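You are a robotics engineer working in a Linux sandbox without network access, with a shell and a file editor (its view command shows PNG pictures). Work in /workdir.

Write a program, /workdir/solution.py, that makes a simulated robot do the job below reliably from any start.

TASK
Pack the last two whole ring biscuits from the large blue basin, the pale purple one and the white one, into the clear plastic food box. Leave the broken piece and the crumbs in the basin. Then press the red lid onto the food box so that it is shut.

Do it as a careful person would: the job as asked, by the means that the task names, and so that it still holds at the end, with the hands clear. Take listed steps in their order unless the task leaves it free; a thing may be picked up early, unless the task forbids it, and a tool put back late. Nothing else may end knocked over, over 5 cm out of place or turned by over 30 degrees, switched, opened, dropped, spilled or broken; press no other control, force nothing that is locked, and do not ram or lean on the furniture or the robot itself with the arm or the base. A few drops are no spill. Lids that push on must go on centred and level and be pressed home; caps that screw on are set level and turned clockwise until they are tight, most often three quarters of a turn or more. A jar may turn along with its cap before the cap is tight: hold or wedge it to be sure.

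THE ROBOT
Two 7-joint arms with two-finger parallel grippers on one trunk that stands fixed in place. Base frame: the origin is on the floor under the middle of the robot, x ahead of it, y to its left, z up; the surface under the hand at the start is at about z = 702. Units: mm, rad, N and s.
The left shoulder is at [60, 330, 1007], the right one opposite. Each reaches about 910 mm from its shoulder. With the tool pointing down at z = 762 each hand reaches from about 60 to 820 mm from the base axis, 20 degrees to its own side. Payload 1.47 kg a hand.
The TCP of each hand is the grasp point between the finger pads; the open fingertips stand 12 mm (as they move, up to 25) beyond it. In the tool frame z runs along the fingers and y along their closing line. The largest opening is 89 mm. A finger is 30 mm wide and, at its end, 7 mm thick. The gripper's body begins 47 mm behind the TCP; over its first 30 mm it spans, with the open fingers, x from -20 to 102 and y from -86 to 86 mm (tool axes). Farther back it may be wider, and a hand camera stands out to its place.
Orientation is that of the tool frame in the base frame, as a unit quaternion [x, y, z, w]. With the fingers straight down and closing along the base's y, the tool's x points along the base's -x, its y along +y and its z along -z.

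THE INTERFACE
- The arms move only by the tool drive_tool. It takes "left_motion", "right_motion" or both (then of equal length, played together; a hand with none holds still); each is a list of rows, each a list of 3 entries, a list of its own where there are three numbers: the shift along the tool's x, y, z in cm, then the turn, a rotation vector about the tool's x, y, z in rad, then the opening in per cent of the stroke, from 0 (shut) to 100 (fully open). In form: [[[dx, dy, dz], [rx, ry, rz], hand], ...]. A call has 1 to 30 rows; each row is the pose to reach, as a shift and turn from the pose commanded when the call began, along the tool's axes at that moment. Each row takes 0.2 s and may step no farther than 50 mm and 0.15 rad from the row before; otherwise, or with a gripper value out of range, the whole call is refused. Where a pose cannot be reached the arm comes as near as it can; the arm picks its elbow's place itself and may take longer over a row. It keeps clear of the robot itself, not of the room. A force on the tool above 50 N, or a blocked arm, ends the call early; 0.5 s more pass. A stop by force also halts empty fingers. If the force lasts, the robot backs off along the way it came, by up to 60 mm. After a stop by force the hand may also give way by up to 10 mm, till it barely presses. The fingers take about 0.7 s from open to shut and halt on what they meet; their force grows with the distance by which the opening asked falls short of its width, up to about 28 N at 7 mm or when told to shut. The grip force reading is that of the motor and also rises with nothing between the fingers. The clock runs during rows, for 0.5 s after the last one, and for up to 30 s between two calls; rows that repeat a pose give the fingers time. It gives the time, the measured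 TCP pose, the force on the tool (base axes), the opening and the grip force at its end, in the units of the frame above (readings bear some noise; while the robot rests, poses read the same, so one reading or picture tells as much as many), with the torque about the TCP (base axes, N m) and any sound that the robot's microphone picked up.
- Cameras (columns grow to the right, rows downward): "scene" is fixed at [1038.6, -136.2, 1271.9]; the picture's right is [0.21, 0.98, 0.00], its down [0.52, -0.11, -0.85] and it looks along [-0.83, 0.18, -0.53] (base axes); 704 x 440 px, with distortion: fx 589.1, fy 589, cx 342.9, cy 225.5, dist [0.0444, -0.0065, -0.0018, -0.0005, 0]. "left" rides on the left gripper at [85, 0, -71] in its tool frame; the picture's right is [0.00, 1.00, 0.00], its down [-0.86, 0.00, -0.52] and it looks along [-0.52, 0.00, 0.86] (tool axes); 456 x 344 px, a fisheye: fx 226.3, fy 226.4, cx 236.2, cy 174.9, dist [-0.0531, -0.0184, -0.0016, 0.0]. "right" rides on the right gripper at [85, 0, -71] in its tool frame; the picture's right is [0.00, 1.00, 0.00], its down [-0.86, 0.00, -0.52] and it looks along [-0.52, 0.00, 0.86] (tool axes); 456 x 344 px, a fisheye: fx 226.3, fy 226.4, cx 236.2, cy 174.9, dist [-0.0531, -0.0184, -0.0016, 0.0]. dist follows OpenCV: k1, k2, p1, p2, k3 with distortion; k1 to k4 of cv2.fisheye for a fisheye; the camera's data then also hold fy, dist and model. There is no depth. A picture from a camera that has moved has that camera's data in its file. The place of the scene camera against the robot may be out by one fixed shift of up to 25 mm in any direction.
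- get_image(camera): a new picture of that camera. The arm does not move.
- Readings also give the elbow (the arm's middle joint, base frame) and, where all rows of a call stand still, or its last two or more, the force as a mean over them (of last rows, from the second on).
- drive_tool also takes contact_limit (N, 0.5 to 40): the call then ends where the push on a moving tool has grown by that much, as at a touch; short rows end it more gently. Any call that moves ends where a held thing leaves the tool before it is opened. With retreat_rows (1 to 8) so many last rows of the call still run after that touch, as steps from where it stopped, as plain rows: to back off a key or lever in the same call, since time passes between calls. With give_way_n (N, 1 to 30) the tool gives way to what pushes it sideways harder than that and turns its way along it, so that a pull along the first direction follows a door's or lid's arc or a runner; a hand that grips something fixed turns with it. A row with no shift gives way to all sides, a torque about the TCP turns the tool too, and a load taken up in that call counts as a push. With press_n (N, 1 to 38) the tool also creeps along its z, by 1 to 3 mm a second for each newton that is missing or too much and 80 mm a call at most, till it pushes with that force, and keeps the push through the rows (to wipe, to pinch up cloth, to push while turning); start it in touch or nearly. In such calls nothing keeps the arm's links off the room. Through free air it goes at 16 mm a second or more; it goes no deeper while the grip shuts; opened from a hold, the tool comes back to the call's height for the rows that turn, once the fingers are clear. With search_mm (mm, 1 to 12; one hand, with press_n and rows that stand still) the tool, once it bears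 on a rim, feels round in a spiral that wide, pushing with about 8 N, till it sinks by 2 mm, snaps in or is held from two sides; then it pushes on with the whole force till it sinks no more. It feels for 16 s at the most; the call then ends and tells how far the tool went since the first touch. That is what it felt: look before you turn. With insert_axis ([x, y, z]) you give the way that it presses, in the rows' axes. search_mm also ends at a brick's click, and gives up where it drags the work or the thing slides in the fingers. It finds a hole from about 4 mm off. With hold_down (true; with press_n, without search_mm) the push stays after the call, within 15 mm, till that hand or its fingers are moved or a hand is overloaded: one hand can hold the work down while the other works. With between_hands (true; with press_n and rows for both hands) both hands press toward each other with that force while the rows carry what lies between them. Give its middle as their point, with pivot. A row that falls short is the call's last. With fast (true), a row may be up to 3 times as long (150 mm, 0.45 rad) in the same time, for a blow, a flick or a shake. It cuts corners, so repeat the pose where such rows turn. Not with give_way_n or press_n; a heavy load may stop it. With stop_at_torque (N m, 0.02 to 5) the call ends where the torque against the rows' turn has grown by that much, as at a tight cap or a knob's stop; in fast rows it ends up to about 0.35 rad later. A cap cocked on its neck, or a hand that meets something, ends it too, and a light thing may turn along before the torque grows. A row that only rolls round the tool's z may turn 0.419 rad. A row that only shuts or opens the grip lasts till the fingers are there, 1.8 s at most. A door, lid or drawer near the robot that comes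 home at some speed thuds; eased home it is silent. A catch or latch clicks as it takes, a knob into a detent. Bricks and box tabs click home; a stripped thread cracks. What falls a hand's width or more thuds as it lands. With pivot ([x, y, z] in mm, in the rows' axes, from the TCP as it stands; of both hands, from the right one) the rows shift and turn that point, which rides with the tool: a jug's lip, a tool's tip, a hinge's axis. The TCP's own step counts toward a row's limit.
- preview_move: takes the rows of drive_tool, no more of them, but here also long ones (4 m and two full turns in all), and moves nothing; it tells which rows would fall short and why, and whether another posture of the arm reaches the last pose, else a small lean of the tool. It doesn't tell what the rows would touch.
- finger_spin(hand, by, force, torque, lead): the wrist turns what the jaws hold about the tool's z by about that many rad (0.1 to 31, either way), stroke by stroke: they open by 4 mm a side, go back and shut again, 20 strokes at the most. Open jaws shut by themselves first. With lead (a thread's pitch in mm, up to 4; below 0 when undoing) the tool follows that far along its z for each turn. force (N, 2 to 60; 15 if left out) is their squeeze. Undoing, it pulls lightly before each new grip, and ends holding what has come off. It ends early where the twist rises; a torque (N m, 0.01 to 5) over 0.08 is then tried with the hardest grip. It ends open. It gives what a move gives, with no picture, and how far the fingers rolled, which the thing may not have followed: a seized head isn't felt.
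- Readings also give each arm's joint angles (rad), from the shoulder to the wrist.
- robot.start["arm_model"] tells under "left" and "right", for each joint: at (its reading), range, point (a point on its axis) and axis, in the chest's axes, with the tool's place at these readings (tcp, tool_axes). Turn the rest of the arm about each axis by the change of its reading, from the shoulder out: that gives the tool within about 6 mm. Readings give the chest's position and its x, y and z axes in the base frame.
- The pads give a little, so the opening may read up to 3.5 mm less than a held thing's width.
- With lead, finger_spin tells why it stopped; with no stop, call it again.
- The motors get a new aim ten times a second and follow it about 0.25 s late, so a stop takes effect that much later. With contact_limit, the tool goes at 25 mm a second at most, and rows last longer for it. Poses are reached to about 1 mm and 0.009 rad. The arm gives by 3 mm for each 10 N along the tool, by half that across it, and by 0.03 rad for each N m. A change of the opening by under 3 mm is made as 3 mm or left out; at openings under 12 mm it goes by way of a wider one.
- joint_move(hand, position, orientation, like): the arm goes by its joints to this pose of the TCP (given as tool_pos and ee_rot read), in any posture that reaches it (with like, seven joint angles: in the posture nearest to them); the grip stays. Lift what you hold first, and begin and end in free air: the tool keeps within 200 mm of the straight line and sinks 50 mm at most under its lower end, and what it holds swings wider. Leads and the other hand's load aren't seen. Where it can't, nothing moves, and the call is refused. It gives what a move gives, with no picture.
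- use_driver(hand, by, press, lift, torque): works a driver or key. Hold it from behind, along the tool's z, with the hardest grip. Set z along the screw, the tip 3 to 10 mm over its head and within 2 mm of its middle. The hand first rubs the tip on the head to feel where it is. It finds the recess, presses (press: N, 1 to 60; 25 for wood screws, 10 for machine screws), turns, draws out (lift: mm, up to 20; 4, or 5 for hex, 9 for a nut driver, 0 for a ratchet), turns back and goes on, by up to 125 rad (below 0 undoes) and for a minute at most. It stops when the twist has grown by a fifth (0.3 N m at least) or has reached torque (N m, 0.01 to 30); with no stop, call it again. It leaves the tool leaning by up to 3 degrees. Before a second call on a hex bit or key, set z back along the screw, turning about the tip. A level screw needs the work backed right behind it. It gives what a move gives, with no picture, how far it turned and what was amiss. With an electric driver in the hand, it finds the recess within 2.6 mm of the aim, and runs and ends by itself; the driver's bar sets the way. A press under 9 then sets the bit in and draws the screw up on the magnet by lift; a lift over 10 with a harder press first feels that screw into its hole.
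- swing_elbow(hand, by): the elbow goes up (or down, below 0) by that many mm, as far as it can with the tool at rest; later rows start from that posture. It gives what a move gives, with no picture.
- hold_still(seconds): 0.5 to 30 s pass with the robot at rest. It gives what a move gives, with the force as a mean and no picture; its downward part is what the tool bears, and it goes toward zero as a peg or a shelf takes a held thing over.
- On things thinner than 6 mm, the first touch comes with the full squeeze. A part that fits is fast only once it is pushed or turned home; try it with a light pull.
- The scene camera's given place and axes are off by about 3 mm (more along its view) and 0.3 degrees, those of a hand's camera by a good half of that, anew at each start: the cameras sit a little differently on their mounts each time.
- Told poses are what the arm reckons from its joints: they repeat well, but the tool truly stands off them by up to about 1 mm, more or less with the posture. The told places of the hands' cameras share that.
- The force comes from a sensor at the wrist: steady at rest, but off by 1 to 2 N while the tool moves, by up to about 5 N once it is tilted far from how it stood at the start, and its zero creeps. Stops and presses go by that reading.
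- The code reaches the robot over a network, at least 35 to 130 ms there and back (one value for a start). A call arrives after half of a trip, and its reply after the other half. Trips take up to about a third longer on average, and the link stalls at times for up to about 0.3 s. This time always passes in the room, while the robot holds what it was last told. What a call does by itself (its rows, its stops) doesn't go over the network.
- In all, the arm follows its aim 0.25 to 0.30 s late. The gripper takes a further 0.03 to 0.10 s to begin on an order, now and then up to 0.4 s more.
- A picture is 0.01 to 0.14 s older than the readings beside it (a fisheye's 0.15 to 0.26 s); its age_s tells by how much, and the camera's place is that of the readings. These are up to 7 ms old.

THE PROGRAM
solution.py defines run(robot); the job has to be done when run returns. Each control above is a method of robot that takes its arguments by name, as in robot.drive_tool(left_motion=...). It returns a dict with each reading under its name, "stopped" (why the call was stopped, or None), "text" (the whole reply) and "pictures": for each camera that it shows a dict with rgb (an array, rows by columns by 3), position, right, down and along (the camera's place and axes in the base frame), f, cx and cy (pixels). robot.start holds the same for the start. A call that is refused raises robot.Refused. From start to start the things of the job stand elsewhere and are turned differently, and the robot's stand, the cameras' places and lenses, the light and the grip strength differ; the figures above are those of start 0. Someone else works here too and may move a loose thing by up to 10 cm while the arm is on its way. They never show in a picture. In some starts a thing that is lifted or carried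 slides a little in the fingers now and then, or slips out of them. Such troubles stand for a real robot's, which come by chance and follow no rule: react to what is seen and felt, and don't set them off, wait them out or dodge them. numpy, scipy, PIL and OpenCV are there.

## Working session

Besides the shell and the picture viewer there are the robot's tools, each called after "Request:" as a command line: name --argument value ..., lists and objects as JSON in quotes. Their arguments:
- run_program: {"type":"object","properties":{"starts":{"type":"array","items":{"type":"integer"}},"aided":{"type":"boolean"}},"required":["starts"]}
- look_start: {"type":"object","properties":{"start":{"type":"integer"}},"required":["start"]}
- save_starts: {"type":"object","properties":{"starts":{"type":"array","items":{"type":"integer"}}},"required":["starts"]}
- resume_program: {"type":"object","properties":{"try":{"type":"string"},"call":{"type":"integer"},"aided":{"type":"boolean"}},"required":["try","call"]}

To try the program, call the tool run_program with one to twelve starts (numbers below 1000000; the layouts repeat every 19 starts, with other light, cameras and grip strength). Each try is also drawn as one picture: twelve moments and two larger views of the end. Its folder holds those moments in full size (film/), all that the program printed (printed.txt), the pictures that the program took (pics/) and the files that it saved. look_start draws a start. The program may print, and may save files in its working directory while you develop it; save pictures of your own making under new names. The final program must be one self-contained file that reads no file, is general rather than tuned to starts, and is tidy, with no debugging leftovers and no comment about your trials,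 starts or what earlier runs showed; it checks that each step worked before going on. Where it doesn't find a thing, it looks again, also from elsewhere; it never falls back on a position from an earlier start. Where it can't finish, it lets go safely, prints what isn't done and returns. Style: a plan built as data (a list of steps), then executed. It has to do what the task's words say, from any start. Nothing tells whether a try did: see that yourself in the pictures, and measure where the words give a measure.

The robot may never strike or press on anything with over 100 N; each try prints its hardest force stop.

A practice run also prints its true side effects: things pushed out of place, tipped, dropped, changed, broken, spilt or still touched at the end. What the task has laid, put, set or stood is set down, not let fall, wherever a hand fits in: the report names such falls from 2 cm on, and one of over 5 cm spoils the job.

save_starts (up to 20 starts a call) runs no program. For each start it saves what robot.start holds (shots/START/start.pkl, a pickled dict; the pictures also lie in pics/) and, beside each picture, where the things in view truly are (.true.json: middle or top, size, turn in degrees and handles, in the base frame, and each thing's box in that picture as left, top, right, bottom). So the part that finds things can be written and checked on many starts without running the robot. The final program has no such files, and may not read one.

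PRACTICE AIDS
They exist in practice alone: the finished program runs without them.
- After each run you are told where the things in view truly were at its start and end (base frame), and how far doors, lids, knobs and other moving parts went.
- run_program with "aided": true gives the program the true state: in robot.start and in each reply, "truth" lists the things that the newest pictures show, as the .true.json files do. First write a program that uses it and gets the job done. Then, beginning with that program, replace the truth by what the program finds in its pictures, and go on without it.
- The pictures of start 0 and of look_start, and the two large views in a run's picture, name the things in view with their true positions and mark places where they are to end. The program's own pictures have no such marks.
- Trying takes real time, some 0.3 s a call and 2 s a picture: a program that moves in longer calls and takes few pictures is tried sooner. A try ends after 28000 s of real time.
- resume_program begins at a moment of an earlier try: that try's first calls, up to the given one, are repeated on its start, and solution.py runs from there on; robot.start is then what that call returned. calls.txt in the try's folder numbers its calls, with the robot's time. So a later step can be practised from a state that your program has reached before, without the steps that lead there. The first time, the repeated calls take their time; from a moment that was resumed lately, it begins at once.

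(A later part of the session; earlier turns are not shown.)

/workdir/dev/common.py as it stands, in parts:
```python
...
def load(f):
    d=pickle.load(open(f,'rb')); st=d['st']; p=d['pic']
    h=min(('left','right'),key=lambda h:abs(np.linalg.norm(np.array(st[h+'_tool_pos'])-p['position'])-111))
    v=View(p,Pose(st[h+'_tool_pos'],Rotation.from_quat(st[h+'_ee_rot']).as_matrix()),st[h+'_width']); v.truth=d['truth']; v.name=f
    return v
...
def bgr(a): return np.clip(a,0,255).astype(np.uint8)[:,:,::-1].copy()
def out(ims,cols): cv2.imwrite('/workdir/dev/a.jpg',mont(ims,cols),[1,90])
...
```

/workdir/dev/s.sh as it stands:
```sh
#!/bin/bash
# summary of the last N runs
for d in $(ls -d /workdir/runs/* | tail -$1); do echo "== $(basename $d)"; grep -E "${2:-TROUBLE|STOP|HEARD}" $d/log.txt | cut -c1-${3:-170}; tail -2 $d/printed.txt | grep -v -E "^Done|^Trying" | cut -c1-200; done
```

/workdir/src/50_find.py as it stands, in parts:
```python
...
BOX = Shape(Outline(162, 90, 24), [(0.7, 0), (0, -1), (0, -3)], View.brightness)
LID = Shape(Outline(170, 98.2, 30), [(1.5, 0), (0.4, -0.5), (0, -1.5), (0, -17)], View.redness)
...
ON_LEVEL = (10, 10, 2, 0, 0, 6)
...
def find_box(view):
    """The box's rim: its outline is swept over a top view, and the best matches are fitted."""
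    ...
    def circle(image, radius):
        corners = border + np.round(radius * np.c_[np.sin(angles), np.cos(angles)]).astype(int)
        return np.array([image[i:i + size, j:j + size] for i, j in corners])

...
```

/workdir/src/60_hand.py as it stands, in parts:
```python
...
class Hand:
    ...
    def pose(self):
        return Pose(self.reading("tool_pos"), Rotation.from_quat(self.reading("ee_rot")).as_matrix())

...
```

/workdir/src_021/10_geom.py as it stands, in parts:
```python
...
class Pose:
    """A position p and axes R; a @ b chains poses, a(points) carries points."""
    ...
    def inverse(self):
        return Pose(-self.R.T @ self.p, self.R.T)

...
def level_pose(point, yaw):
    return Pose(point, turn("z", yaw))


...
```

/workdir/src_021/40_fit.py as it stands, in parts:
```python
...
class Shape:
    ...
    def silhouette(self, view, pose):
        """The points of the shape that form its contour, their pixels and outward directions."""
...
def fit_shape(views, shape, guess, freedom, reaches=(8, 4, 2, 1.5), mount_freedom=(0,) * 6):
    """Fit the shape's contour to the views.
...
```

Request:
run_program --starts '[100,101,102,103,104,105,106,107,108,109,110,111]' --aided true

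```text
start 100: the program ran to its end; ended at 253 s after 145 calls; force stops 0; side effects: none; picture: runs/034_start100/film.png
truly, at the start (base frame, mm): ring biscuit middle [595.0, 260.0, 712.0], turned -90.0 degrees; food box middle [548.0, 63.0, 732.0], turned -145.0 degrees; ring biscuit middle [535.0, 250.0, 711.0], turned -90.0 degrees; large serving basin middle [550.0, 260.0, 743.0], turned -90.0 degrees; icing crumb middle [495.0, 265.0, 707.0], turned -92.0 degrees; icing crumb middle [480.0, 288.0, 707.0], turned -92.0 degrees; broken biscuit middle [498.0, 292.0, 709.0], turned -92.0 degrees; icing crumb middle [486.0, 309.0, 708.0], turned -92.0 degrees; icing crumb middle [502.0, 310.0, 708.0], turned -93.0 degrees; lid middle [550.0, -130.0, 720.0], turned -90.0 degrees
truly, at the end (base frame, mm): ring biscuit middle [571.0, 76.0, 713.0], turned -145.0 degrees; food box middle [549.0, 64.0, 732.0], turned -145.0 degrees; ring biscuit middle [531.0, 49.0, 712.0], turned -44.0 degrees; large serving basin middle [550.0, 260.0, 743.0], turned -90.0 degrees; icing crumb middle [486.0, 309.0, 708.0], turned -92.0 degrees; icing crumb middle [481.0, 299.0, 707.0], turned -92.0 degrees; icing crumb middle [502.0, 310.0, 708.0], turned -93.0 degrees; icing crumb middle [480.0, 288.0, 707.0], turned -92.0 degrees; broken biscuit middle [498.0, 292.0, 709.0], turned -92.0 degrees; icing crumb middle [495.0, 265.0, 707.0], turned -92.0 degrees; tongs middle [525.0, -640.0, 717.0], turned 2.0 degrees; lid middle [549.0, 64.0, 761.0], turned -145.0 degrees
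Done: both ring biscuits are in the food box, and its lid has snapped shut.

start 101: the program ran to its end; ended at 267 s after 146 calls; force stops 0; side effects: none; picture: runs/034_start101/film.png
truly, at the start (base frame, mm): ring biscuit middle [595.0, 260.0, 712.0], turned -90.0 degrees; food box middle [432.0, 98.0, 732.0], turned -6.0 degrees; ring biscuit middle [535.0, 250.0, 711.0], turned -90.0 degrees; large serving basin middle [550.0, 260.0, 743.0], turned -90.0 degrees; icing crumb middle [486.0, 310.0, 708.0], turned -92.0 degrees; icing crumb middle [502.0, 310.0, 708.0], turned -93.0 degrees; broken biscuit middle [498.0, 292.0, 709.0], turned -92.0 degrees; icing crumb middle [495.0, 265.0, 707.0], turned -92.0 degrees; lid middle [550.0, -130.0, 720.0], turned -90.0 degrees
truly, at the end (base frame, mm): ring biscuit middle [459.0, 95.0, 713.0], turned -36.0 degrees; food box middle [434.0, 98.0, 732.0], turned -6.0 degrees; ring biscuit middle [411.0, 100.0, 712.0], turned -85.0 degrees; large serving basin middle [550.0, 260.0, 743.0], turned -90.0 degrees; icing crumb middle [486.0, 310.0, 708.0], turned -92.0 degrees; icing crumb middle [502.0, 310.0, 708.0], turned -93.0 degrees; broken biscuit middle [498.0, 292.0, 709.0], turned -92.0 degrees; icing crumb middle [495.0, 265.0, 707.0], turned -92.0 degrees; lid middle [434.0, 98.0, 761.0], turned -6.0 degrees; tongs middle [526.0, -640.0, 717.0], turned 2.0 degrees
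Done: both ring biscuits are in the food box, and its lid has snapped shut.

start 102: the program ran to its end; ended at 261 s after 148 calls; force stops 0; side effects: none; picture: runs/034_start102/film.png
truly, at the start (base frame, mm): ring biscuit middle [595.0, 210.0, 712.0], turned -90.0 degrees; food box middle [484.0, 23.0, 732.0], turned -8.0 degrees; ring biscuit middle [535.0, 200.0, 711.0], turned -90.0 degrees; lid middle [550.0, -180.0, 720.0], turned -90.0 degrees; large serving basin middle [550.0, 210.0, 743.0], turned -90.0 degrees; icing crumb middle [486.0, 259.0, 708.0], turned -92.0 degrees; broken biscuit middle [498.0, 242.0, 709.0], turned -92.0 degrees; icing crumb middle [495.0, 215.0, 707.0], turned -92.0 degrees
truly, at the end (base frame, mm): ring biscuit middle [510.0, 18.0, 713.0], turned 172.0 degrees; food box middle [485.0, 23.0, 732.0], turned -7.0 degrees; ring biscuit middle [462.0, 25.0, 712.0], turned -79.0 degrees; icing crumb middle [486.0, 259.0, 708.0], turned -92.0 degrees; large serving basin middle [550.0, 210.0, 743.0], turned -90.0 degrees; broken biscuit middle [498.0, 242.0, 709.0], turned -92.0 degrees; icing crumb middle [495.0, 215.0, 707.0], turned -92.0 degrees; lid middle [485.0, 23.0, 761.0], turned -7.0 degrees; tongs middle [525.0, -690.0, 717.0], turned 2.0 degrees
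Done: both ring biscuits are in the food box, and its lid has snapped shut.

start 103: the program ran to its end; ended at 533 s after 298 calls; force stops 0; side effects: none; picture: runs/034_start103/film.png
truly, at the start (base frame, mm): ring biscuit middle [545.0, 260.0, 712.0], turned -90.0 degrees; food box middle [467.0, 53.0, 732.0], turned -95.0 degrees; ring biscuit middle [485.0, 250.0, 711.0], turned -90.0 degrees; lid middle [500.0, -130.0, 720.0], turned -90.0 degrees; large serving basin middle [500.0, 260.0, 743.0], turned -90.0 degrees; icing crumb middle [436.0, 310.0, 708.0], turned -92.0 degrees; broken biscuit middle [448.0, 292.0, 709.0], turned -92.0 degrees; icing crumb middle [445.0, 265.0, 707.0], turned -92.0 degrees; taped biscuit carton middle [806.0, 261.0, 822.0], turned -88.0 degrees; crumpled film bag middle [733.0, 568.0, 710.0], its own corners [[692.0, 513.0, 710.0], [761.0, 506.0, 711.0], [773.0, 616.0, 709.0], [703.0, 623.0, 709.0]], 100% lying open
truly, at the end (base frame, mm): ring biscuit middle [470.0, 80.0, 713.0], turned -126.0 degrees; food box middle [467.0, 55.0, 732.0], turned -96.0 degrees; ring biscuit middle [464.0, 31.0, 712.0], turned -172.0 degrees; large serving basin middle [500.0, 260.0, 743.0], turned -90.0 degrees; icing crumb middle [436.0, 310.0, 708.0], turned -92.0 degrees; icing crumb middle [452.0, 310.0, 708.0], turned -93.0 degrees; icing crumb middle [431.0, 299.0, 707.0], turned -92.0 degrees; broken biscuit middle [448.0, 292.0, 709.0], turned -92.0 degrees; icing crumb middle [430.0, 289.0, 707.0], turned -92.0 degrees; icing crumb middle [445.0, 265.0, 707.0], turned -92.0 degrees; tongs middle [476.0, -640.0, 717.0], turned 2.0 degrees; lid middle [467.0, 55.0, 761.0], turned -96.0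 degrees; taped biscuit carton middle [806.0, 261.0, 822.0], turned -88.0 degrees
Trying to lay the lid on the box: stopped in row 7 (right hand): the held thing left the tool; the commanded pose is now the measured one
Trying to lay the lid on the box: stopped in row 21 (right hand): the held thing left the tool; the commanded pose is now the measured one
Trying to lay the lid on the box: the lid has not gone over the box's rim
Trying to lay the lid on the box: the lid has not gone over the box's rim
Trying to lay the lid on the box: stopped in row 13 (right hand): the held thing left the tool; the commanded pose is now the measured one
Trying to lay the lid on the box: stopped in row 7 (right hand): the held thing left the tool; the commanded pose is now the measured one
Done: both ring biscuits are in the food box, and its lid has snapped shut.

start 104: the program ran to its end; ended at 285 s after 169 calls; force stops 0; side effects: none; picture: runs/034_start104/film.png
truly, at the start (base frame, mm): ring biscuit middle [645.0, 260.0, 712.0], turned -90.0 degrees; food box middle [501.0, 99.0, 732.0], turned 2.0 degrees; ring biscuit middle [585.0, 250.0, 711.0], turned -90.0 degrees; large serving basin middle [600.0, 260.0, 743.0], turned -90.0 degrees; lid middle [600.0, -130.0, 720.0], turned -90.0 degrees; icing crumb middle [536.0, 309.0, 708.0], turned -92.0 degrees; broken biscuit middle [548.0, 292.0, 709.0], turned -92.0 degrees; icing crumb middle [545.0, 265.0, 707.0], turned -92.0 degrees
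truly, at the end (base frame, mm): ring biscuit middle [528.0, 100.0, 713.0], turned -178.0 degrees; food box middle [504.0, 101.0, 732.0], turned 2.0 degrees; ring biscuit middle [481.0, 99.0, 712.0], turned -76.0 degrees; icing crumb middle [536.0, 309.0, 708.0], turned -92.0 degrees; broken biscuit middle [548.0, 292.0, 709.0], turned -92.0 degrees; large serving basin middle [600.0, 260.0, 743.0], turned -90.0 degrees; icing crumb middle [545.0, 265.0, 707.0], turned -92.0 degrees; lid middle [504.0, 101.0, 761.0], turned 2.0 degrees; tongs middle [575.0, -640.0, 717.0], turned 2.0 degrees
Trying to lay the lid on the box: stopped in row 6 (right hand): the held thing left the tool; the commanded pose is now the measured one
Done: both ring biscuits are in the food box, and its lid has snapped shut.

start 105: the program ran to its end; ended at 277 s after 156 calls; force stops 0; side effects: none; picture: runs/034_start105/film.png
truly, at the start (base frame, mm): ring biscuit middle [595.0, 260.0, 712.0], turned -90.0 degrees; food box middle [545.0, 25.0, 732.0], turned -1.0 degrees; ring biscuit middle [535.0, 250.0, 711.0], turned -90.0 degrees; large serving basin middle [550.0, 260.0, 743.0], turned -90.0 degrees; icing crumb middle [486.0, 309.0, 708.0], turned -92.0 degrees; icing crumb middle [480.0, 288.0, 707.0], turned -92.0 degrees; broken biscuit middle [498.0, 292.0, 709.0], turned -92.0 degrees; icing crumb middle [502.0, 310.0, 708.0], turned -93.0 degrees; icing crumb middle [495.0, 265.0, 707.0], turned -92.0 degrees; lid middle [550.0, -130.0, 720.0], turned -90.0 degrees; taped biscuit carton middle [856.0, 261.0, 822.0], turned -88.0 degrees
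truly, at the end (base frame, mm): ring biscuit middle [573.0, 24.0, 713.0], turned 179.0 degrees; food box middle [548.0, 27.0, 732.0], turned -1.0 degrees; ring biscuit middle [525.0, 25.0, 712.0], turned -79.0 degrees; large serving basin middle [550.0, 260.0, 743.0], turned -90.0 degrees; icing crumb middle [486.0, 309.0, 708.0], turned -92.0 degrees; icing crumb middle [502.0, 310.0, 708.0], turned -93.0 degrees; icing crumb middle [480.0, 288.0, 707.0], turned -92.0 degrees; broken biscuit middle [498.0, 292.0, 709.0], turned -92.0 degrees; icing crumb middle [495.0, 265.0, 707.0], turned -92.0 degrees; tongs middle [525.0, -640.0, 717.0], turned 2.0 degrees; lid middle [548.0, 27.0, 761.0], turned -1.0 degrees
Done: both ring biscuits are in the food box, and its lid has snapped shut.

start 106: the program ran to its end; ended at 256 s after 148 calls; force stops 0; side effects: none; picture: runs/034_start106/film.png
truly, at the start (base frame, mm): ring biscuit middle [645.0, 210.0, 712.0], turned -90.0 degrees; food box middle [528.0, 8.0, 732.0], turned 136.0 degrees; ring biscuit middle [585.0, 200.0, 711.0], turned -90.0 degrees; large serving basin middle [600.0, 210.0, 743.0], turned -90.0 degrees; broken biscuit middle [548.0, 242.0, 709.0], turned -92.0 degrees; icing crumb middle [552.0, 260.0, 708.0], turned -93.0 degrees; icing crumb middle [536.0, 259.0, 708.0], turned -92.0 degrees; icing crumb middle [545.0, 215.0, 707.0], turned -92.0 degrees; icing crumb middle [531.0, 249.0, 707.0], turned -92.0 degrees; taped biscuit carton middle [906.0, 211.0, 822.0], turned -88.0 degrees; lid middle [600.0, -180.0, 720.0], turned -90.0 degrees
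truly, at the end (base frame, mm): ring biscuit middle [547.0, -8.0, 713.0], turned -44.0 degrees; food box middle [529.0, 9.0, 732.0], turned 136.0 degrees; ring biscuit middle [511.0, 24.0, 712.0], turned -117.0 degrees; icing crumb middle [536.0, 260.0, 708.0], turned -92.0 degrees; icing crumb middle [531.0, 249.0, 707.0], turned -92.0 degrees; icing crumb middle [552.0, 260.0, 708.0], turned -93.0 degrees; broken biscuit middle [548.0, 242.0, 709.0], turned -92.0 degrees; large serving basin middle [600.0, 210.0, 743.0], turned -90.0 degrees; icing crumb middle [545.0, 215.0, 707.0], turned -92.0 degrees; lid middle [529.0, 9.0, 761.0], turned -44.0 degrees; tongs middle [575.0, -690.0, 717.0], turned 2.0 degrees
Done: both ring biscuits are in the food box, and its lid has snapped shut.

start 107: the program ran to its end; ended at 252 s after 146 calls; force stops 0; side effects: none; picture: runs/034_start107/film.png
truly, at the start (base frame, mm): ring biscuit middle [595.0, 160.0, 712.0], turned -90.0 degrees; food box middle [507.0, -25.0, 732.0], turned 169.0 degrees; ring biscuit middle [535.0, 150.0, 711.0], turned -90.0 degrees; lid middle [550.0, -230.0, 720.0], turned -90.0 degrees; large serving basin middle [550.0, 160.0, 743.0], turned -90.0 degrees; icing crumb middle [495.0, 165.0, 707.0], turned -92.0 degrees; broken biscuit middle [498.0, 192.0, 709.0], turned -92.0 degrees; icing crumb middle [486.0, 209.0, 708.0], turned -92.0 degrees; icing crumb middle [502.0, 210.0, 708.0], turned -93.0 degrees
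truly, at the end (base frame, mm): ring biscuit middle [532.0, -32.0, 713.0], turned -23.0 degrees; food box middle [508.0, -26.0, 732.0], turned 169.0 degrees; ring biscuit middle [485.0, -23.0, 712.0], turned -82.0 degrees; icing crumb middle [486.0, 209.0, 708.0], turned -92.0 degrees; icing crumb middle [502.0, 210.0, 708.0], turned -93.0 degrees; broken biscuit middle [498.0, 192.0, 709.0], turned -92.0 degrees; large serving basin middle [550.0, 160.0, 743.0], turned -90.0 degrees; icing crumb middle [495.0, 165.0, 707.0], turned -92.0 degrees; lid middle [508.0, -26.0, 761.0], turned -11.0 degrees
Done: both ring biscuits are in the food box, and its lid has snapped shut.

start 108: the program ran to its end; ended at 263 s after 146 calls; force stops 0; side effects: none; picture: runs/034_start108/film.png
truly, at the start (base frame, mm): ring biscuit middle [595.0, 210.0, 712.0], turned -90.0 degrees; food box middle [469.0, -12.0, 732.0], turned 4.0 degrees; ring biscuit middle [535.0, 200.0, 711.0], turned -90.0 degrees; large serving basin middle [550.0, 210.0, 743.0], turned -90.0 degrees; icing crumb middle [480.0, 238.0, 707.0], turned -92.0 degrees; icing crumb middle [495.0, 215.0, 707.0], turned -92.0 degrees; broken biscuit middle [498.0, 242.0, 709.0], turned -92.0 degrees; icing crumb middle [486.0, 259.0, 708.0], turned -92.0 degrees; icing crumb middle [502.0, 260.0, 708.0], turned -93.0 degrees; lid middle [550.0, -180.0, 720.0], turned -90.0 degrees; taped biscuit carton middle [856.0, 211.0, 822.0], turned -88.0 degrees
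truly, at the end (base frame, mm): ring biscuit middle [496.0, -13.0, 713.0], turned -166.0 degrees; food box middle [470.0, -13.0, 732.0], turned 3.0 degrees; ring biscuit middle [447.0, -15.0, 712.0], turned -73.0 degrees; icing crumb middle [486.0, 259.0, 708.0], turned -92.0 degrees; icing crumb middle [502.0, 260.0, 708.0], turned -93.0 degrees; large serving basin middle [550.0, 210.0, 743.0], turned -90.0 degrees; icing crumb middle [480.0, 238.0, 707.0], turned -92.0 degrees; broken biscuit middle [498.0, 242.0, 709.0], turned -92.0 degrees; icing crumb middle [495.0, 215.0, 707.0], turned -92.0 degrees; lid middle [470.0, -13.0, 761.0], turned 4.0 degrees; tongs middle [525.0, -690.0, 717.0], turned 2.0 degrees
Done: both ring biscuits are in the food box, and its lid has snapped shut.

start 109: the program ran to its end; ended at 248 s after 146 calls; force stops 0; side effects: none; picture: runs/034_start109/film.png
truly, at the start (base frame, mm): ring biscuit middle [595.0, 210.0, 712.0], turned -90.0 degrees; food box middle [553.0, 26.0, 732.0], turned 171.0 degrees; ring biscuit middle [535.0, 200.0, 711.0], turned -90.0 degrees; large serving basin middle [550.0, 210.0, 743.0], turned -90.0 degrees; icing crumb middle [495.0, 215.0, 707.0], turned -92.0 degrees; broken biscuit middle [498.0, 242.0, 709.0], turned -92.0 degrees; icing crumb middle [486.0, 259.0, 708.0], turned -92.0 degrees; lid middle [550.0, -180.0, 720.0], turned -90.0 degrees; taped biscuit carton middle [856.0, 211.0, 822.0], turned -88.0 degrees
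truly, at the end (base frame, mm): ring biscuit middle [577.0, 20.0, 713.0], turned -39.0 degrees; food box middle [554.0, 25.0, 732.0], turned 171.0 degrees; ring biscuit middle [531.0, 29.0, 712.0], turned -84.0 degrees; icing crumb middle [486.0, 259.0, 708.0], turned -92.0 degrees; large serving basin middle [550.0, 210.0, 743.0], turned -90.0 degrees; broken biscuit middle [498.0, 242.0, 709.0], turned -92.0 degrees; icing crumb middle [495.0, 215.0, 707.0], turned -92.0 degrees; tongs middle [525.0, -690.0, 717.0], turned 2.0 degrees; lid middle [554.0, 25.0, 761.0], turned -9.0 degrees
Done: both ring biscuits are in the food box, and its lid has snapped shut.

start 110: the program ran to its end; ended at 254 s after 146 calls; force stops 0; side effects: none; picture: runs/034_start110/film.png
truly, at the start (base frame, mm): ring biscuit middle [595.0, 260.0, 712.0], turned -90.0 degrees; food box middle [448.0, 59.0, 732.0], turned -40.0 degrees; ring biscuit middle [535.0, 250.0, 711.0], turned -90.0 degrees; lid middle [550.0, -130.0, 720.0], turned -90.0 degrees; large serving basin middle [550.0, 260.0, 743.0], turned -90.0 degrees; icing crumb middle [480.0, 288.0, 707.0], turned -92.0 degrees; icing crumb middle [495.0, 265.0, 707.0], turned -92.0 degrees; broken biscuit middle [498.0, 292.0, 709.0], turned -92.0 degrees; icing crumb middle [486.0, 309.0, 708.0], turned -92.0 degrees; icing crumb middle [502.0, 310.0, 708.0], turned -93.0 degrees
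truly, at the end (base frame, mm): ring biscuit middle [468.0, 45.0, 713.0], turned -33.0 degrees; food box middle [448.0, 60.0, 732.0], turned -40.0 degrees; ring biscuit middle [430.0, 74.0, 712.0], turned -115.0 degrees; large serving basin middle [550.0, 260.0, 743.0], turned -90.0 degrees; icing crumb middle [486.0, 309.0, 708.0], turned -92.0 degrees; icing crumb middle [502.0, 310.0, 708.0], turned -93.0 degrees; icing crumb middle [480.0, 288.0, 707.0], turned -92.0 degrees; broken biscuit middle [498.0, 292.0, 709.0], turned -92.0 degrees; icing crumb middle [495.0, 265.0, 707.0], turned -92.0 degrees; lid middle [448.0, 60.0, 761.0], turned -40.0 degrees; tongs middle [525.0, -640.0, 717.0], turned 2.0 degrees
Done: both ring biscuits are in the food box, and its lid has snapped shut.

start 111: the program ran to its end; ended at 258 s after 145 calls; force stops 0; side effects: none; picture: runs/034_start111/film.png
truly, at the start (base frame, mm): ring biscuit middle [595.0, 160.0, 712.0], turned -90.0 degrees; food box middle [510.0, -47.0, 732.0], turned 26.0 degrees; ring biscuit middle [535.0, 150.0, 711.0], turned -90.0 degrees; lid middle [550.0, -230.0, 720.0], turned -90.0 degrees; large serving basin middle [550.0, 160.0, 743.0], turned -90.0 degrees; icing crumb middle [486.0, 209.0, 708.0], turned -92.0 degrees; broken biscuit middle [498.0, 192.0, 709.0], turned -92.0 degrees; icing crumb middle [495.0, 165.0, 707.0], turned -92.0 degrees
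truly, at the end (base frame, mm): ring biscuit middle [534.0, -38.0, 713.0], turned -153.0 degrees; food box middle [511.0, -47.0, 732.0], turned 26.0 degrees; ring biscuit middle [491.0, -58.0, 712.0], turned -45.0 degrees; icing crumb middle [486.0, 209.0, 708.0], turned -92.0 degrees; broken biscuit middle [498.0, 192.0, 709.0], turned -92.0 degrees; large serving basin middle [550.0, 160.0, 743.0], turned -90.0 degrees; icing crumb middle [495.0, 165.0, 707.0], turned -92.0 degrees; lid middle [511.0, -47.0, 761.0], turned -154.0 degrees; serving spoon middle [551.0, 696.0, 718.0], turned -89.0 degrees
Done: both ring biscuits are in the food box, and its lid has snapped shut.
```

```bash
cd /workdir && dev/s.sh 12 "TROUBLE|STOP|HEARD|down" 130
```

```text
== 034_start100
122 down [0.0 0.1 -0.6] yaw -0.0 tilt 0.3 
135 HEARD snap
== 034_start101
122 down [0.5 0.6 0.7] yaw -0.3 tilt 0.3 
136 HEARD snap
== 034_start102
124 down [0.4 -0.4 0.6] yaw 0.2 tilt 0.3 
138 HEARD snap
== 034_start103
114 STOP stopped in row 7 (right hand): the held thing left the tool; the commanded pose is now the
114 TROUBLE stopped in row 7 (right hand): the held thing left the tool; the commanded pose is now the measured one
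135 STOP stopped in row 21 (right hand): the held thing left the tool; the commanded pose is now th
135 TROUBLE stopped in row 21 (right hand): the held thing left the tool; the commanded pose is now the measured one
161 down [-0.2 0.4 0.0] yaw -0.0 tilt 0.3 
163 TROUBLE the lid has not gone over the box's rim
197 down [0.3 0.1 0.4] yaw -0.2 tilt 0.1 
199 TROUBLE the lid has not gone over the box's rim
225 STOP stopped in row 13 (right hand): the held thing left the tool; the commanded pose is now th
225 TROUBLE stopped in row 13 (right hand): the held thing left the tool; the commanded pose is now the measured one
246 STOP stopped in row 7 (right hand): the held thing left the tool; the commanded pose is now the
246 TROUBLE stopped in row 7 (right hand): the held thing left the tool; the commanded pose is now the measured one
275 down [-0.6 0.1 -0.0] yaw -0.1 tilt 0.5 
288 HEARD snap
== 034_start104
116 STOP stopped in row 6 (right hand): the held thing left the tool; the commanded pose is now the
116 TROUBLE stopped in row 6 (right hand): the held thing left the tool; the commanded pose is now the measured one
145 down [0.3 -0.1 -0.3] yaw -0.2 tilt 0.3 
159 HEARD snap
== 034_start105
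132 down [0.5 0.4 0.4] yaw -0.2 tilt 0.4 
146 HEARD snap
== 034_start106
123 down [0.2 0.4 0.4] yaw -0.0 tilt 0.3 
137 HEARD snap
== 034_start107
122 down [0.4 -0.4 0.5] yaw -0.2 tilt 0.1 
136 HEARD snap
== 034_start108
122 down [-0.1 0.4 -0.5] yaw -0.1 tilt 0.1 
136 HEARD snap
== 034_start109
122 down [0.2 -0.1 -0.1] yaw -0.1 tilt 0.3 
136 HEARD snap
== 034_start110
123 down [-0.3 -0.1 0.7] yaw -0.1 tilt 0.2 
136 HEARD snap
== 034_start111
122 down [-0.1 0.1 -0.7] yaw -0.1 tilt 0.4 
135 HEARD snap
```

```bash
cd /workdir && sed -n '/STEP lay/,$p' runs/034_start103/log.txt | grep -v -E "MOVED ring|STOP" | cut -c1-125; echo; sed -n '/STEP pack the first/,/STEP lay/p' runs/034_start105/log.txt | grep -E "packed|rings|MOVED" | cut -c1-150
```

```text
94 STEP lay the lid on the box [168.3]
102 lid [500.0 -129.6 728.8] yaw -90.1 tilt 1.8 s1.00 v1.00  | T [500 -130 720] -90 t0
105 box [466.2 53.7 763.0] yaw 84.8 tilt 0.0 s0.96 v1.00  | T [467 53 732] -95 t0
109 lid [500.0 -129.6 728.8] yaw -90.1 tilt 1.0 s1.00 v0.86  | T [500 -130 720] -90 t0
113 pinch [-0.6] [12.9] [28.2]
114 TROUBLE stopped in row 7 (right hand): the held thing left the tool; the commanded pose is now the measured one
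114 STEP lay the lid on the box [204.7]
117 MOVED lid [500 -130 720] -90.0 -> [492 -131 720] -88.0 t 0
123 lid [491.0 -130.2 728.7] yaw -88.6 tilt 0.3 s1.00 v0.90  | T [492 -131 720] -88 t0
126 box [466.4 53.4 763.0] yaw 84.8 tilt 0.0 s0.96 v1.00  | T [467 53 732] -95 t0
130 lid [491.5 -130.3 728.8] yaw -88.6 tilt 0.5 s1.00 v0.85  | T [492 -131 720] -88 t0
134 pinch [-0.7] [12.9] [28.6]
135 TROUBLE stopped in row 21 (right hand): the held thing left the tool; the commanded pose is now the measured one
135 STEP lay the lid on the box [237.0]
138 MOVED lid [492 -131 720] -88.0 -> [469 -49 752] -88.0 t 23
144 lid [468.7 -52.3 759.7] yaw -88.6 tilt 23.3 s0.95 v0.89  | T [469 -49 752] -88 t23
148 lid [469.4 -52.1 759.8] yaw -88.8 tilt 23.1 s0.99 v0.85  | T [469 -49 752] -88 t23
152 pinch [-0.0] [12.9] [27.6]
155 MOVED lid [469 -49 752] -88.0 -> [466 51 798] -95.0 t 1
155 lid [465.9 51.3 807.0] yaw -95.5 tilt 0.4 s0.97 v0.70  | T [466 51 798] -95 t1
158 MOVED lid [466 51 798] -95.0 -> [471 47 790] -95.0 t 4
158 lid [470.8 46.5 799.1] yaw -95.5 tilt 3.8 s0.97 v0.70  | T [471 47 790] -95 t4
161 down [-0.2 0.4 0.0] yaw -0.0 tilt 0.3 
163 MOVED lid [471 47 790] -95.0 -> [467 53 763] -95.0 t 1
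163 lid [466.3 53.7 776.5] yaw -95.2 tilt 3.6 s0.77 v0.68  | T [467 53 763] -95 t1
163 TROUBLE the lid has not gone over the box's rim
163 STEP lay the lid on the box [282.6]
171 MOVED lid [467 53 763] -95.0 -> [490 -131 720] -88.0 t 0
177 lid [488.8 -129.8 728.7] yaw -88.4 tilt 0.3 s1.00 v0.91  | T [490 -131 720] -88 t0
180 box [465.9 53.7 763.1] yaw 84.6 tilt 0.0 s0.96 v1.00  | T [467 53 732] -95 t0
184 lid [489.5 -130.1 728.7] yaw -88.3 tilt 0.5 s1.00 v0.86  | T [490 -131 720] -88 t0
188 pinch [-0.5] [12.9] [28.2]
191 MOVED lid [490 -131 720] -88.0 -> [465 54 790] -95.0 t 0
191 lid [465.1 54.5 798.5] yaw -95.3 tilt 0.1 s0.99 v0.70  | T [465 54 790] -95 t0
194 MOVED lid [465 54 790] -95.0 -> [470 47 790] -96.0 t 4
194 lid [469.7 46.5 798.6] yaw -95.7 tilt 3.8 s0.98 v0.70  | T [470 47 790] -96 t4
197 down [0.3 0.1 0.4] yaw -0.2 tilt 0.1 
199 MOVED lid [470 47 790] -96.0 -> [466 53 763] -96.0 t 1
199 lid [465.2 53.6 777.0] yaw -95.6 tilt 4.0 s0.80 v0.67  | T [466 53 763] -96 t1
199 TROUBLE the lid has not gone over the box's rim
199 STEP lay the lid on the box [360.7]
207 MOVED lid [466 53 763] -96.0 -> [488 -129 720] -87.0 t 0
213 lid [487.7 -128.2 728.7] yaw -87.7 tilt 0.3 s1.00 v0.91  | T [488 -129 720] -87 t0
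216 box [465.2 53.2 762.8] yaw 84.2 tilt 0.0 s0.94 v1.00  | T [466 53 732] -96 t0
220 lid [488.2 -128.3 728.7] yaw -87.6 tilt 0.6 s0.99 v0.85  | T [488 -129 720] -87 t0
224 pinch [-0.4] [12.9] [27.7]
225 TROUBLE stopped in row 13 (right hand): the held thing left the tool; the commanded pose is now the measured one
225 STEP lay the lid on the box [415.7]
228 MOVED lid [488 -129 720] -87.0 -> [475 -135 720] -88.0 t 0
234 lid [473.9 -134.3 728.6] yaw -88.6 tilt 0.3 s1.00 v0.90  | T [475 -135 720] -88 t0
237 box [464.8 53.1 763.2] yaw 84.2 tilt 0.0 s0.94 v1.00  | T [466 53 732] -96 t0
241 lid [474.5 -134.6 728.9] yaw -88.7 tilt 0.4 s0.99 v0.85  | T [475 -135 720] -88 t0
245 pinch [-0.6] [12.9] [28.0]
246 TROUBLE stopped in row 7 (right hand): the held thing left the tool; the commanded pose is now the measured one
246 STEP lay the lid on the box [445.5]
249 MOVED lid [475 -135 720] -88.0 -> [464 -135 720] -87.0 t 0
255 lid [463.3 -134.6 728.6] yaw -87.3 tilt 0.2 s1.00 v0.91  | T [464 -135 720] -87 t0
258 box [464.9 53.1 763.1] yaw 84.1 tilt 0.0 s0.96 v1.00  | T [466 53 732] -96 t0
262 lid [463.7 -134.8 728.8] yaw -87.2 tilt 0.5 s1.00 v0.86  | T [464 -135 720] -87 t0
266 pinch [-0.5] [12.9] [27.6]
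269 MOVED lid [464 -135 720] -87.0 -> [464 52 796] -96.0 t 8
269 lid [463.0 52.7 804.0] yaw -96.2 tilt 7.8 s0.97 v0.70  | T [464 52 796] -96 t8
272 MOVED lid [464 52 796] -96.0 -> [470 47 792] -96.0 t 4
272 lid [469.4 47.0 800.2] yaw -95.7 tilt 4.2 s0.93 v0.70  | T [470 47 792] -96 t4
275 down [-0.6 0.1 -0.0] yaw -0.1 tilt 0.5 
277 MOVED lid [470 47 792] -96.0 -> [465 53 763] -96.0 t 0
277 lid [464.8 53.6 771.3] yaw -96.0 tilt 0.2 s0.97 v0.70  | T [465 53 763] -96 t0
279 STEP press the lid shut [503.0]
285 lid [464.1 53.9 770.7] yaw 84.2 tilt 0.2 s1.00 v0.85  | T [465 53 763] -96 t0
288 HEARD snap
288 pressed [1.7 1.4 -1.1] [-0.5 -0.3 1.9]
296 lid [466.7 56.0 769.6] yaw 84.3 tilt 0.4 s1.00 v0.86  | T [467 55 761] -96 t0
296 STEP take the hands away [527.8]

43 packed | T [595 260 712] -90 t0 | T [535 250 711] -90 t0
49 rings [533.5 250.7] s0.86 p1.00 [595.6 259.7] s0.52 p1.09 | T [595 260 712] -90 t0 | T [535 250 711] -90 t0
53 rings [592.8 260.4] s0.24 p1.09 | T [595 260 712] -90 t0 | T [535 250 711] -90 t0
64 MOVED ring biscuit [595 260 712] -90.0 -> [568 22 809] 179.0 t 0
72 MOVED ring biscuit [568 22 809] 179.0 -> [567 22 713] 179.0 t 0
72 packed [566.4 23.0] s0.45 p1.07 | T [567 22 713] 179 t0 | T [535 250 711] -90 t0
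75 packed [566.3 23.3] s0.44 p1.07 | T [567 22 713] 179 t0 | T [535 250 711] -90 t0
81 rings [533.5 250.7] s0.87 p1.00 | T [567 22 713] 179 t0 | T [535 250 711] -90 t0
85 rings [532.9 251.8] s0.73 p1.00 | T [567 22 713] 179 t0 | T [535 250 711] -90 t0
96 MOVED ring biscuit [535 250 711] -90.0 -> [522 24 809] -79.0 t 0
104 MOVED ring biscuit [522 24 809] -79.0 -> [521 23 712] -79.0 t 0
104 packed [519.8 24.4] s0.61 p0.99 [568.3 23.1] s0.46 p1.07 | T [569 22 713] 179 t0 | T [521 23 712] -79 t0
```

```bash
cd /workdir && cat dev/common.py | head -60; head -20 runs/034_start105/log.txt | cut -c1-150
```

```text
import glob,pickle,json,sys,os
sys.path.insert(0,'/workdir')
from dev.mont import mont
exec(''.join(open(f).read() for f in sorted(glob.glob('/workdir/src/[0-8]*.py'))))
def load(f):
    d=pickle.load(open(f,'rb')); st=d['st']; p=d['pic']
    h=min(('left','right'),key=lambda h:abs(np.linalg.norm(np.array(st[h+'_tool_pos'])-p['position'])-111))
    v=View(p,Pose(st[h+'_tool_pos'],Rotation.from_quat(st[h+'_ee_rot']).as_matrix()),st[h+'_width']); v.truth=d['truth']; v.name=f
    return v
def startview(s,h):
    st=pickle.load(open(f'/workdir/shots/{s}/start.pkl','rb'))
    v=View(st['pictures'][h],Pose(st[h+'_tool_pos'],Rotation.from_quat(st[h+'_ee_rot']).as_matrix()),st[h+'_width'])
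    v.truth=sum([json.load(open(f'/workdir/shots/{s}/pics/000_{c}.true.json'))['things'] for c in (h,'scene')],[]); v.name=f'{s}{h}'
    return v
def T(v,name): return [t for t in v.truth if t['name']==name]
def bgr(a): return np.clip(a,0,255).astype(np.uint8)[:,:,::-1].copy()
def out(ims,cols): cv2.imwrite('/workdir/dev/a.jpg',mont(ims,cols),[1,90])
def plots(series,n,lo,hi,w=1300,h=130):
    ims=[]
    for title,pts in series:
        im=np.full((h,w,3),255,np.uint8)
        for y in range(int(lo),int(hi)+1): cv2.line(im,(0,int((hi-y)/(hi-lo)*h)),(w,int((hi-y)/(hi-lo)*h)),(0,0,0) if y==0 else (210,210,210))
        for k,(x,y) in enumerate(pts):
            c=tuple(int(a) for a in np.random.RandomState(k).randint(0,220,3))
            for a,b in zip(x,y): cv2.circle(im,(int(a/n*w),int((hi-b)/(hi-lo)*h)),1,c,-1)
        cv2.putText(im,title,(3,12),0,.45,(0,0,0)); im[-1]=(255,0,0); ims.append(im)
    out(ims,1)
def resid(v,S,f):
    v.camera=v.camera@f.mount
    e=find_edges(v,cv2.GaussianBlur(S.image(v),(0,0),.7),S,f.pose,4)
    r=-np.sum((v.project(f.pose(e.points))-e.pixels)*e.outward,1)/e.scale
    v.camera=v.camera@f.mount.inverse()
    return np.argmin(np.linalg.norm(e.points[:,None,:2]-S.base[None,:,:2],axis=2),1),r
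def rv(R): return Rotation.from_matrix(R).as_rotvec(degrees=True).round(2)
0 STEP bring the arms into their working posture [0.0]
2 STEP find the basin, the lid and the box [4.2]
10 STEP calibrate the right camera [11.0]
13 box [543.5 25.8 761.8] yaw -1.1 tilt 0.0 s0.92 v1.00  | T [545 25 732] -1 t0
16 box [544.2 27.9 761.9] yaw -1.1 tilt 0.0 s0.97 v1.00  | T [545 25 732] -1 t0
19 box [546.4 27.4 762.3] yaw -1.0 tilt 0.0 s0.96 v1.00  | T [545 25 732] -1 t0
19 box [545.2 26.2 763.0] yaw -1.1 tilt 0.0 s0.95 v1.00 mount [0.5 1.7 -0.0] [-0.07 0.05 0.03] | T [545 25 732] -1 t0
19 STEP calibrate the left camera [26.6]
24 box [542.7 25.6 755.6] yaw -0.9 tilt 0.0 s0.87 v1.00  | T [545 25 732] -1 t0
27 box [544.7 26.6 756.1] yaw -0.8 tilt 0.0 s0.90 v1.00  | T [545 25 732] -1 t0
40 box [546.1 24.4 755.4] yaw -0.9 tilt 0.0 s0.92 v1.00  | T [545 25 732] -1 t0
40 box [544.2 24.6 763.0] yaw -0.9 tilt 0.0 s0.93 v1.00 mount [0.6 1.4 -7.5] [-0.22 -0.00 0.02] | T [545 25 732] -1 t0
40 STEP pack the first ring biscuit [60.3]
43 box [544.3 24.4 762.6] yaw -1.0 tilt 0.0 s0.92 v1.00  | T [545 25 732] -1 t0
43 packed | T [595 260 712] -90 t0 | T [535 250 711] -90 t0
49 rings [533.5 250.7] s0.86 p1.00 [595.6 259.7] s0.52 p1.09 | T [595 260 712] -90 t0 | T [535 250 711] -90 t0
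49 grip [2.7] [6.0] [10.0] [187.5]
53 rings [592.8 260.4] s0.24 p1.09 | T [595 260 712] -90 t0 | T [535 250 711] -90 t0
55 floor [-0.8 0.3 -2.6]
57 squeeze [40.8] [40.3] [0.0]
```

```bash
cd /workdir && cat >> dev/common.py <<'EOF'
def loadm(f):
    v=load(f); m=pickle.load(open(f,'rb'))['mount']; v.camera=v.camera@Pose(*m); return v
def overlay(v,S,poses,k=2):
    im=cv2.resize(bgr(v.rgb),None,fx=k,fy=k,interpolation=cv2.INTER_CUBIC)
    for p,c in zip(poses,[(0,255,0),(255,255,0),(0,255,255)]):
        for q in S.silhouette(v,p)[1]: cv2.circle(im,tuple(np.round((q+.5)*k-.5).astype(int).tolist()),1,c,-1)
    return im
EOF
cat > dev/t6.py <<'EOF'
from dev.common import *
v=loadm('runs/034_start103/v163.pkl'); v0=loadm('runs/034_start103/v158.pkl')
f0=fit_shape([v0],LID,level_pose((470.8,46.5,799.1),-95.5),(5,)*6,(12,8,4,2,1.5))
g=v.tool@v0.tool.inverse()@f0.pose
fs=[fit_shape([v],LID,g,(5,)*6,r) for r in [(12,8,4,2,1.5),(4,2,1.5)]]
for f in fs: print(f.pose.p.round(1),f.pose.tilt,f.support)
w=loadm('runs/034_start105/v030.pkl')
f=fit_shape([w],BOX,level_pose((545,25,757),-1),ON_LEVEL,(4,2,1.5)); print(f.pose.p,f.support,f.in_sight, find_box(w))
r=loadm('runs/034_start105/v053.pkl')
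out([overlay(v,LID,[f.pose for f in fs],1.5),overlay(w,BOX,[f.pose],1.5),overlay(r,BOX,[],1.5)],2)
EOF
python3 -m dev.t6
```

```text
[466.3  53.7 776.6] 3.6432085560048004 0.7565217391304347
[466.6  53.2 771.9] 0.5911495396111932 0.9829059829059829
[546.23463861  24.47191898 755.30565749] 0.8974358974358975 1.0 None
```

View /workdir/dev/a.jpg

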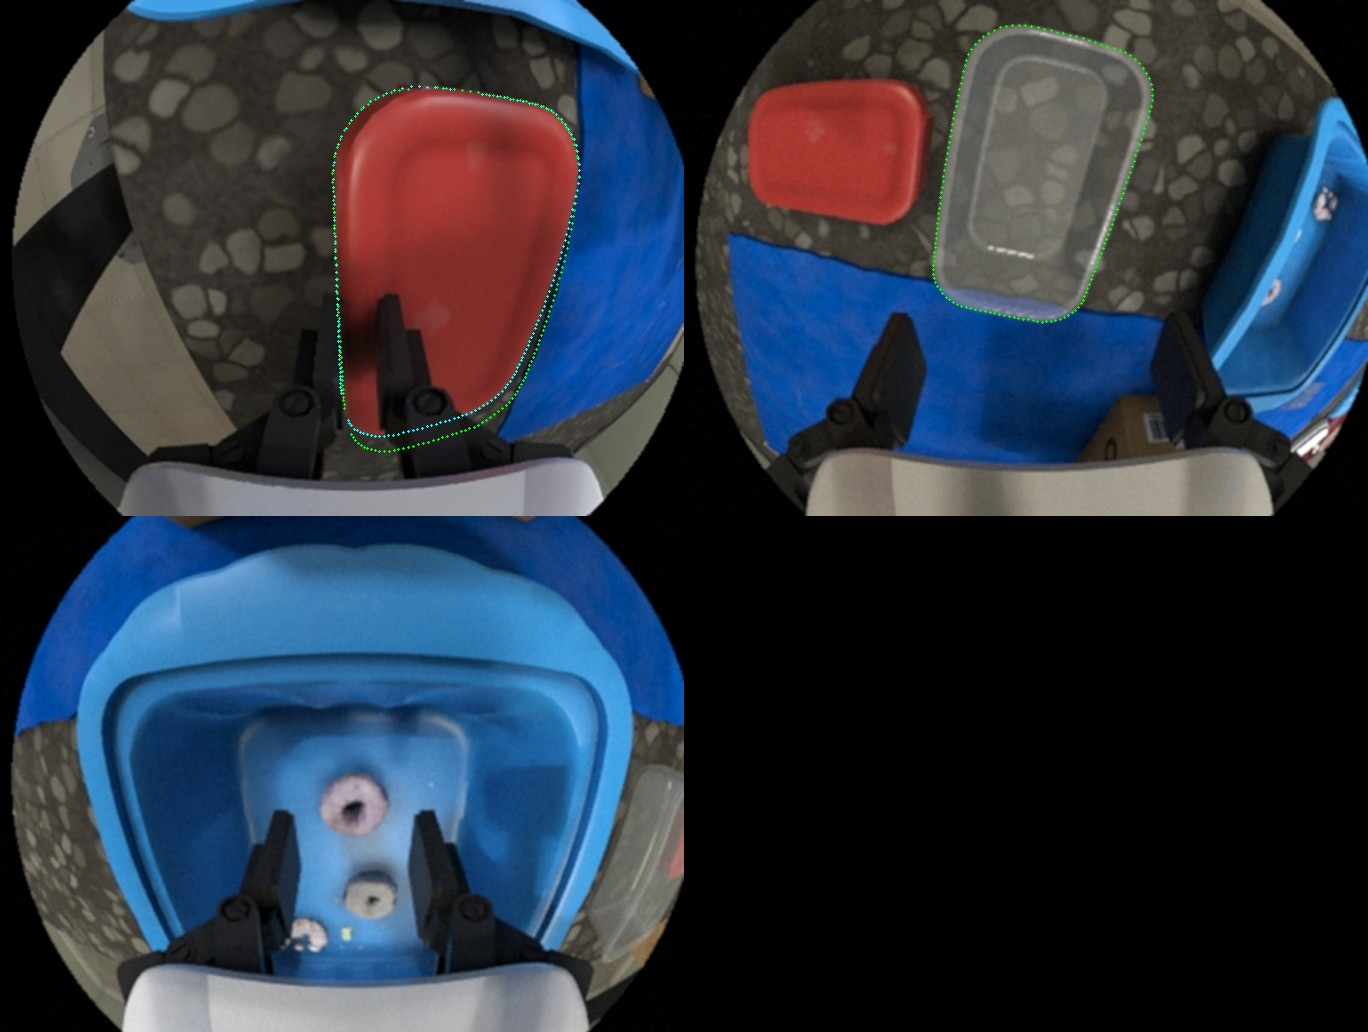

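```bash
cd /workdir && cat dev/t_rings4.py; grep -h " rings \[" runs/029*/log.txt runs/034*/log.txt | grep -o " s0\.[0-9]*" | sort | head -8 | tr '\n' ' '; echo; grep -h " packed \[" runs/029*/log.txt runs/034*/log.txt | grep -o " s0\.[0-9]*" | sort | head -12 | tr '\n' ' '; echo; grep -h mount runs/029*/log.txt runs/034*/log.txt | grep -o "mount.*|" | awk '{print $2,$3,$4,$5,$6,$7}' | tr -d '[]' | python3 -c "
import sys,numpy as np
a=np.loadtxt(sys.stdin); print(a.mean(0).round(2),a.std(0).round(2),abs(a).max(0))"; nproc
```

```text
exec(open('/workdir/dev/t_rings.py').read())
err=[]
for v in views:
    m=v.tool((25,0,0)); reach=130 if v.tool.p[2]>800 else 60
    rs=find_rings(v,m,reach,TABLE+13.5); ts=T(v,'ring biscuit')
    for r in rs:
        d=min([flat_distance(r.point,t['centre']) for t in ts],default=99)
        if d>4: print('FALSE',v.name,r,d)
        else: err.append(d)
    for t in ts:
        if flat_distance(t['centre'],m)<min(reach,90) and not any(flat_distance(r.point,t['centre'])<6 for r in rs): print('MISS',v.name,t['centre'])
print(len(err),np.percentile(err,[50,90,100]))
 s0.21  s0.22  s0.23  s0.24  s0.25  s0.27  s0.27  s0.27 
 s0.31  s0.32  s0.33  s0.33  s0.33  s0.33  s0.34  s0.35  s0.35  s0.36  s0.36  s0.36 
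[ 0.24  1.3  -1.73 -0.07  0.04  0.02] [1.01 0.95 2.24 0.07 0.06 0.03] [2.6  3.   7.5  0.24 0.18 0.09]
2
```

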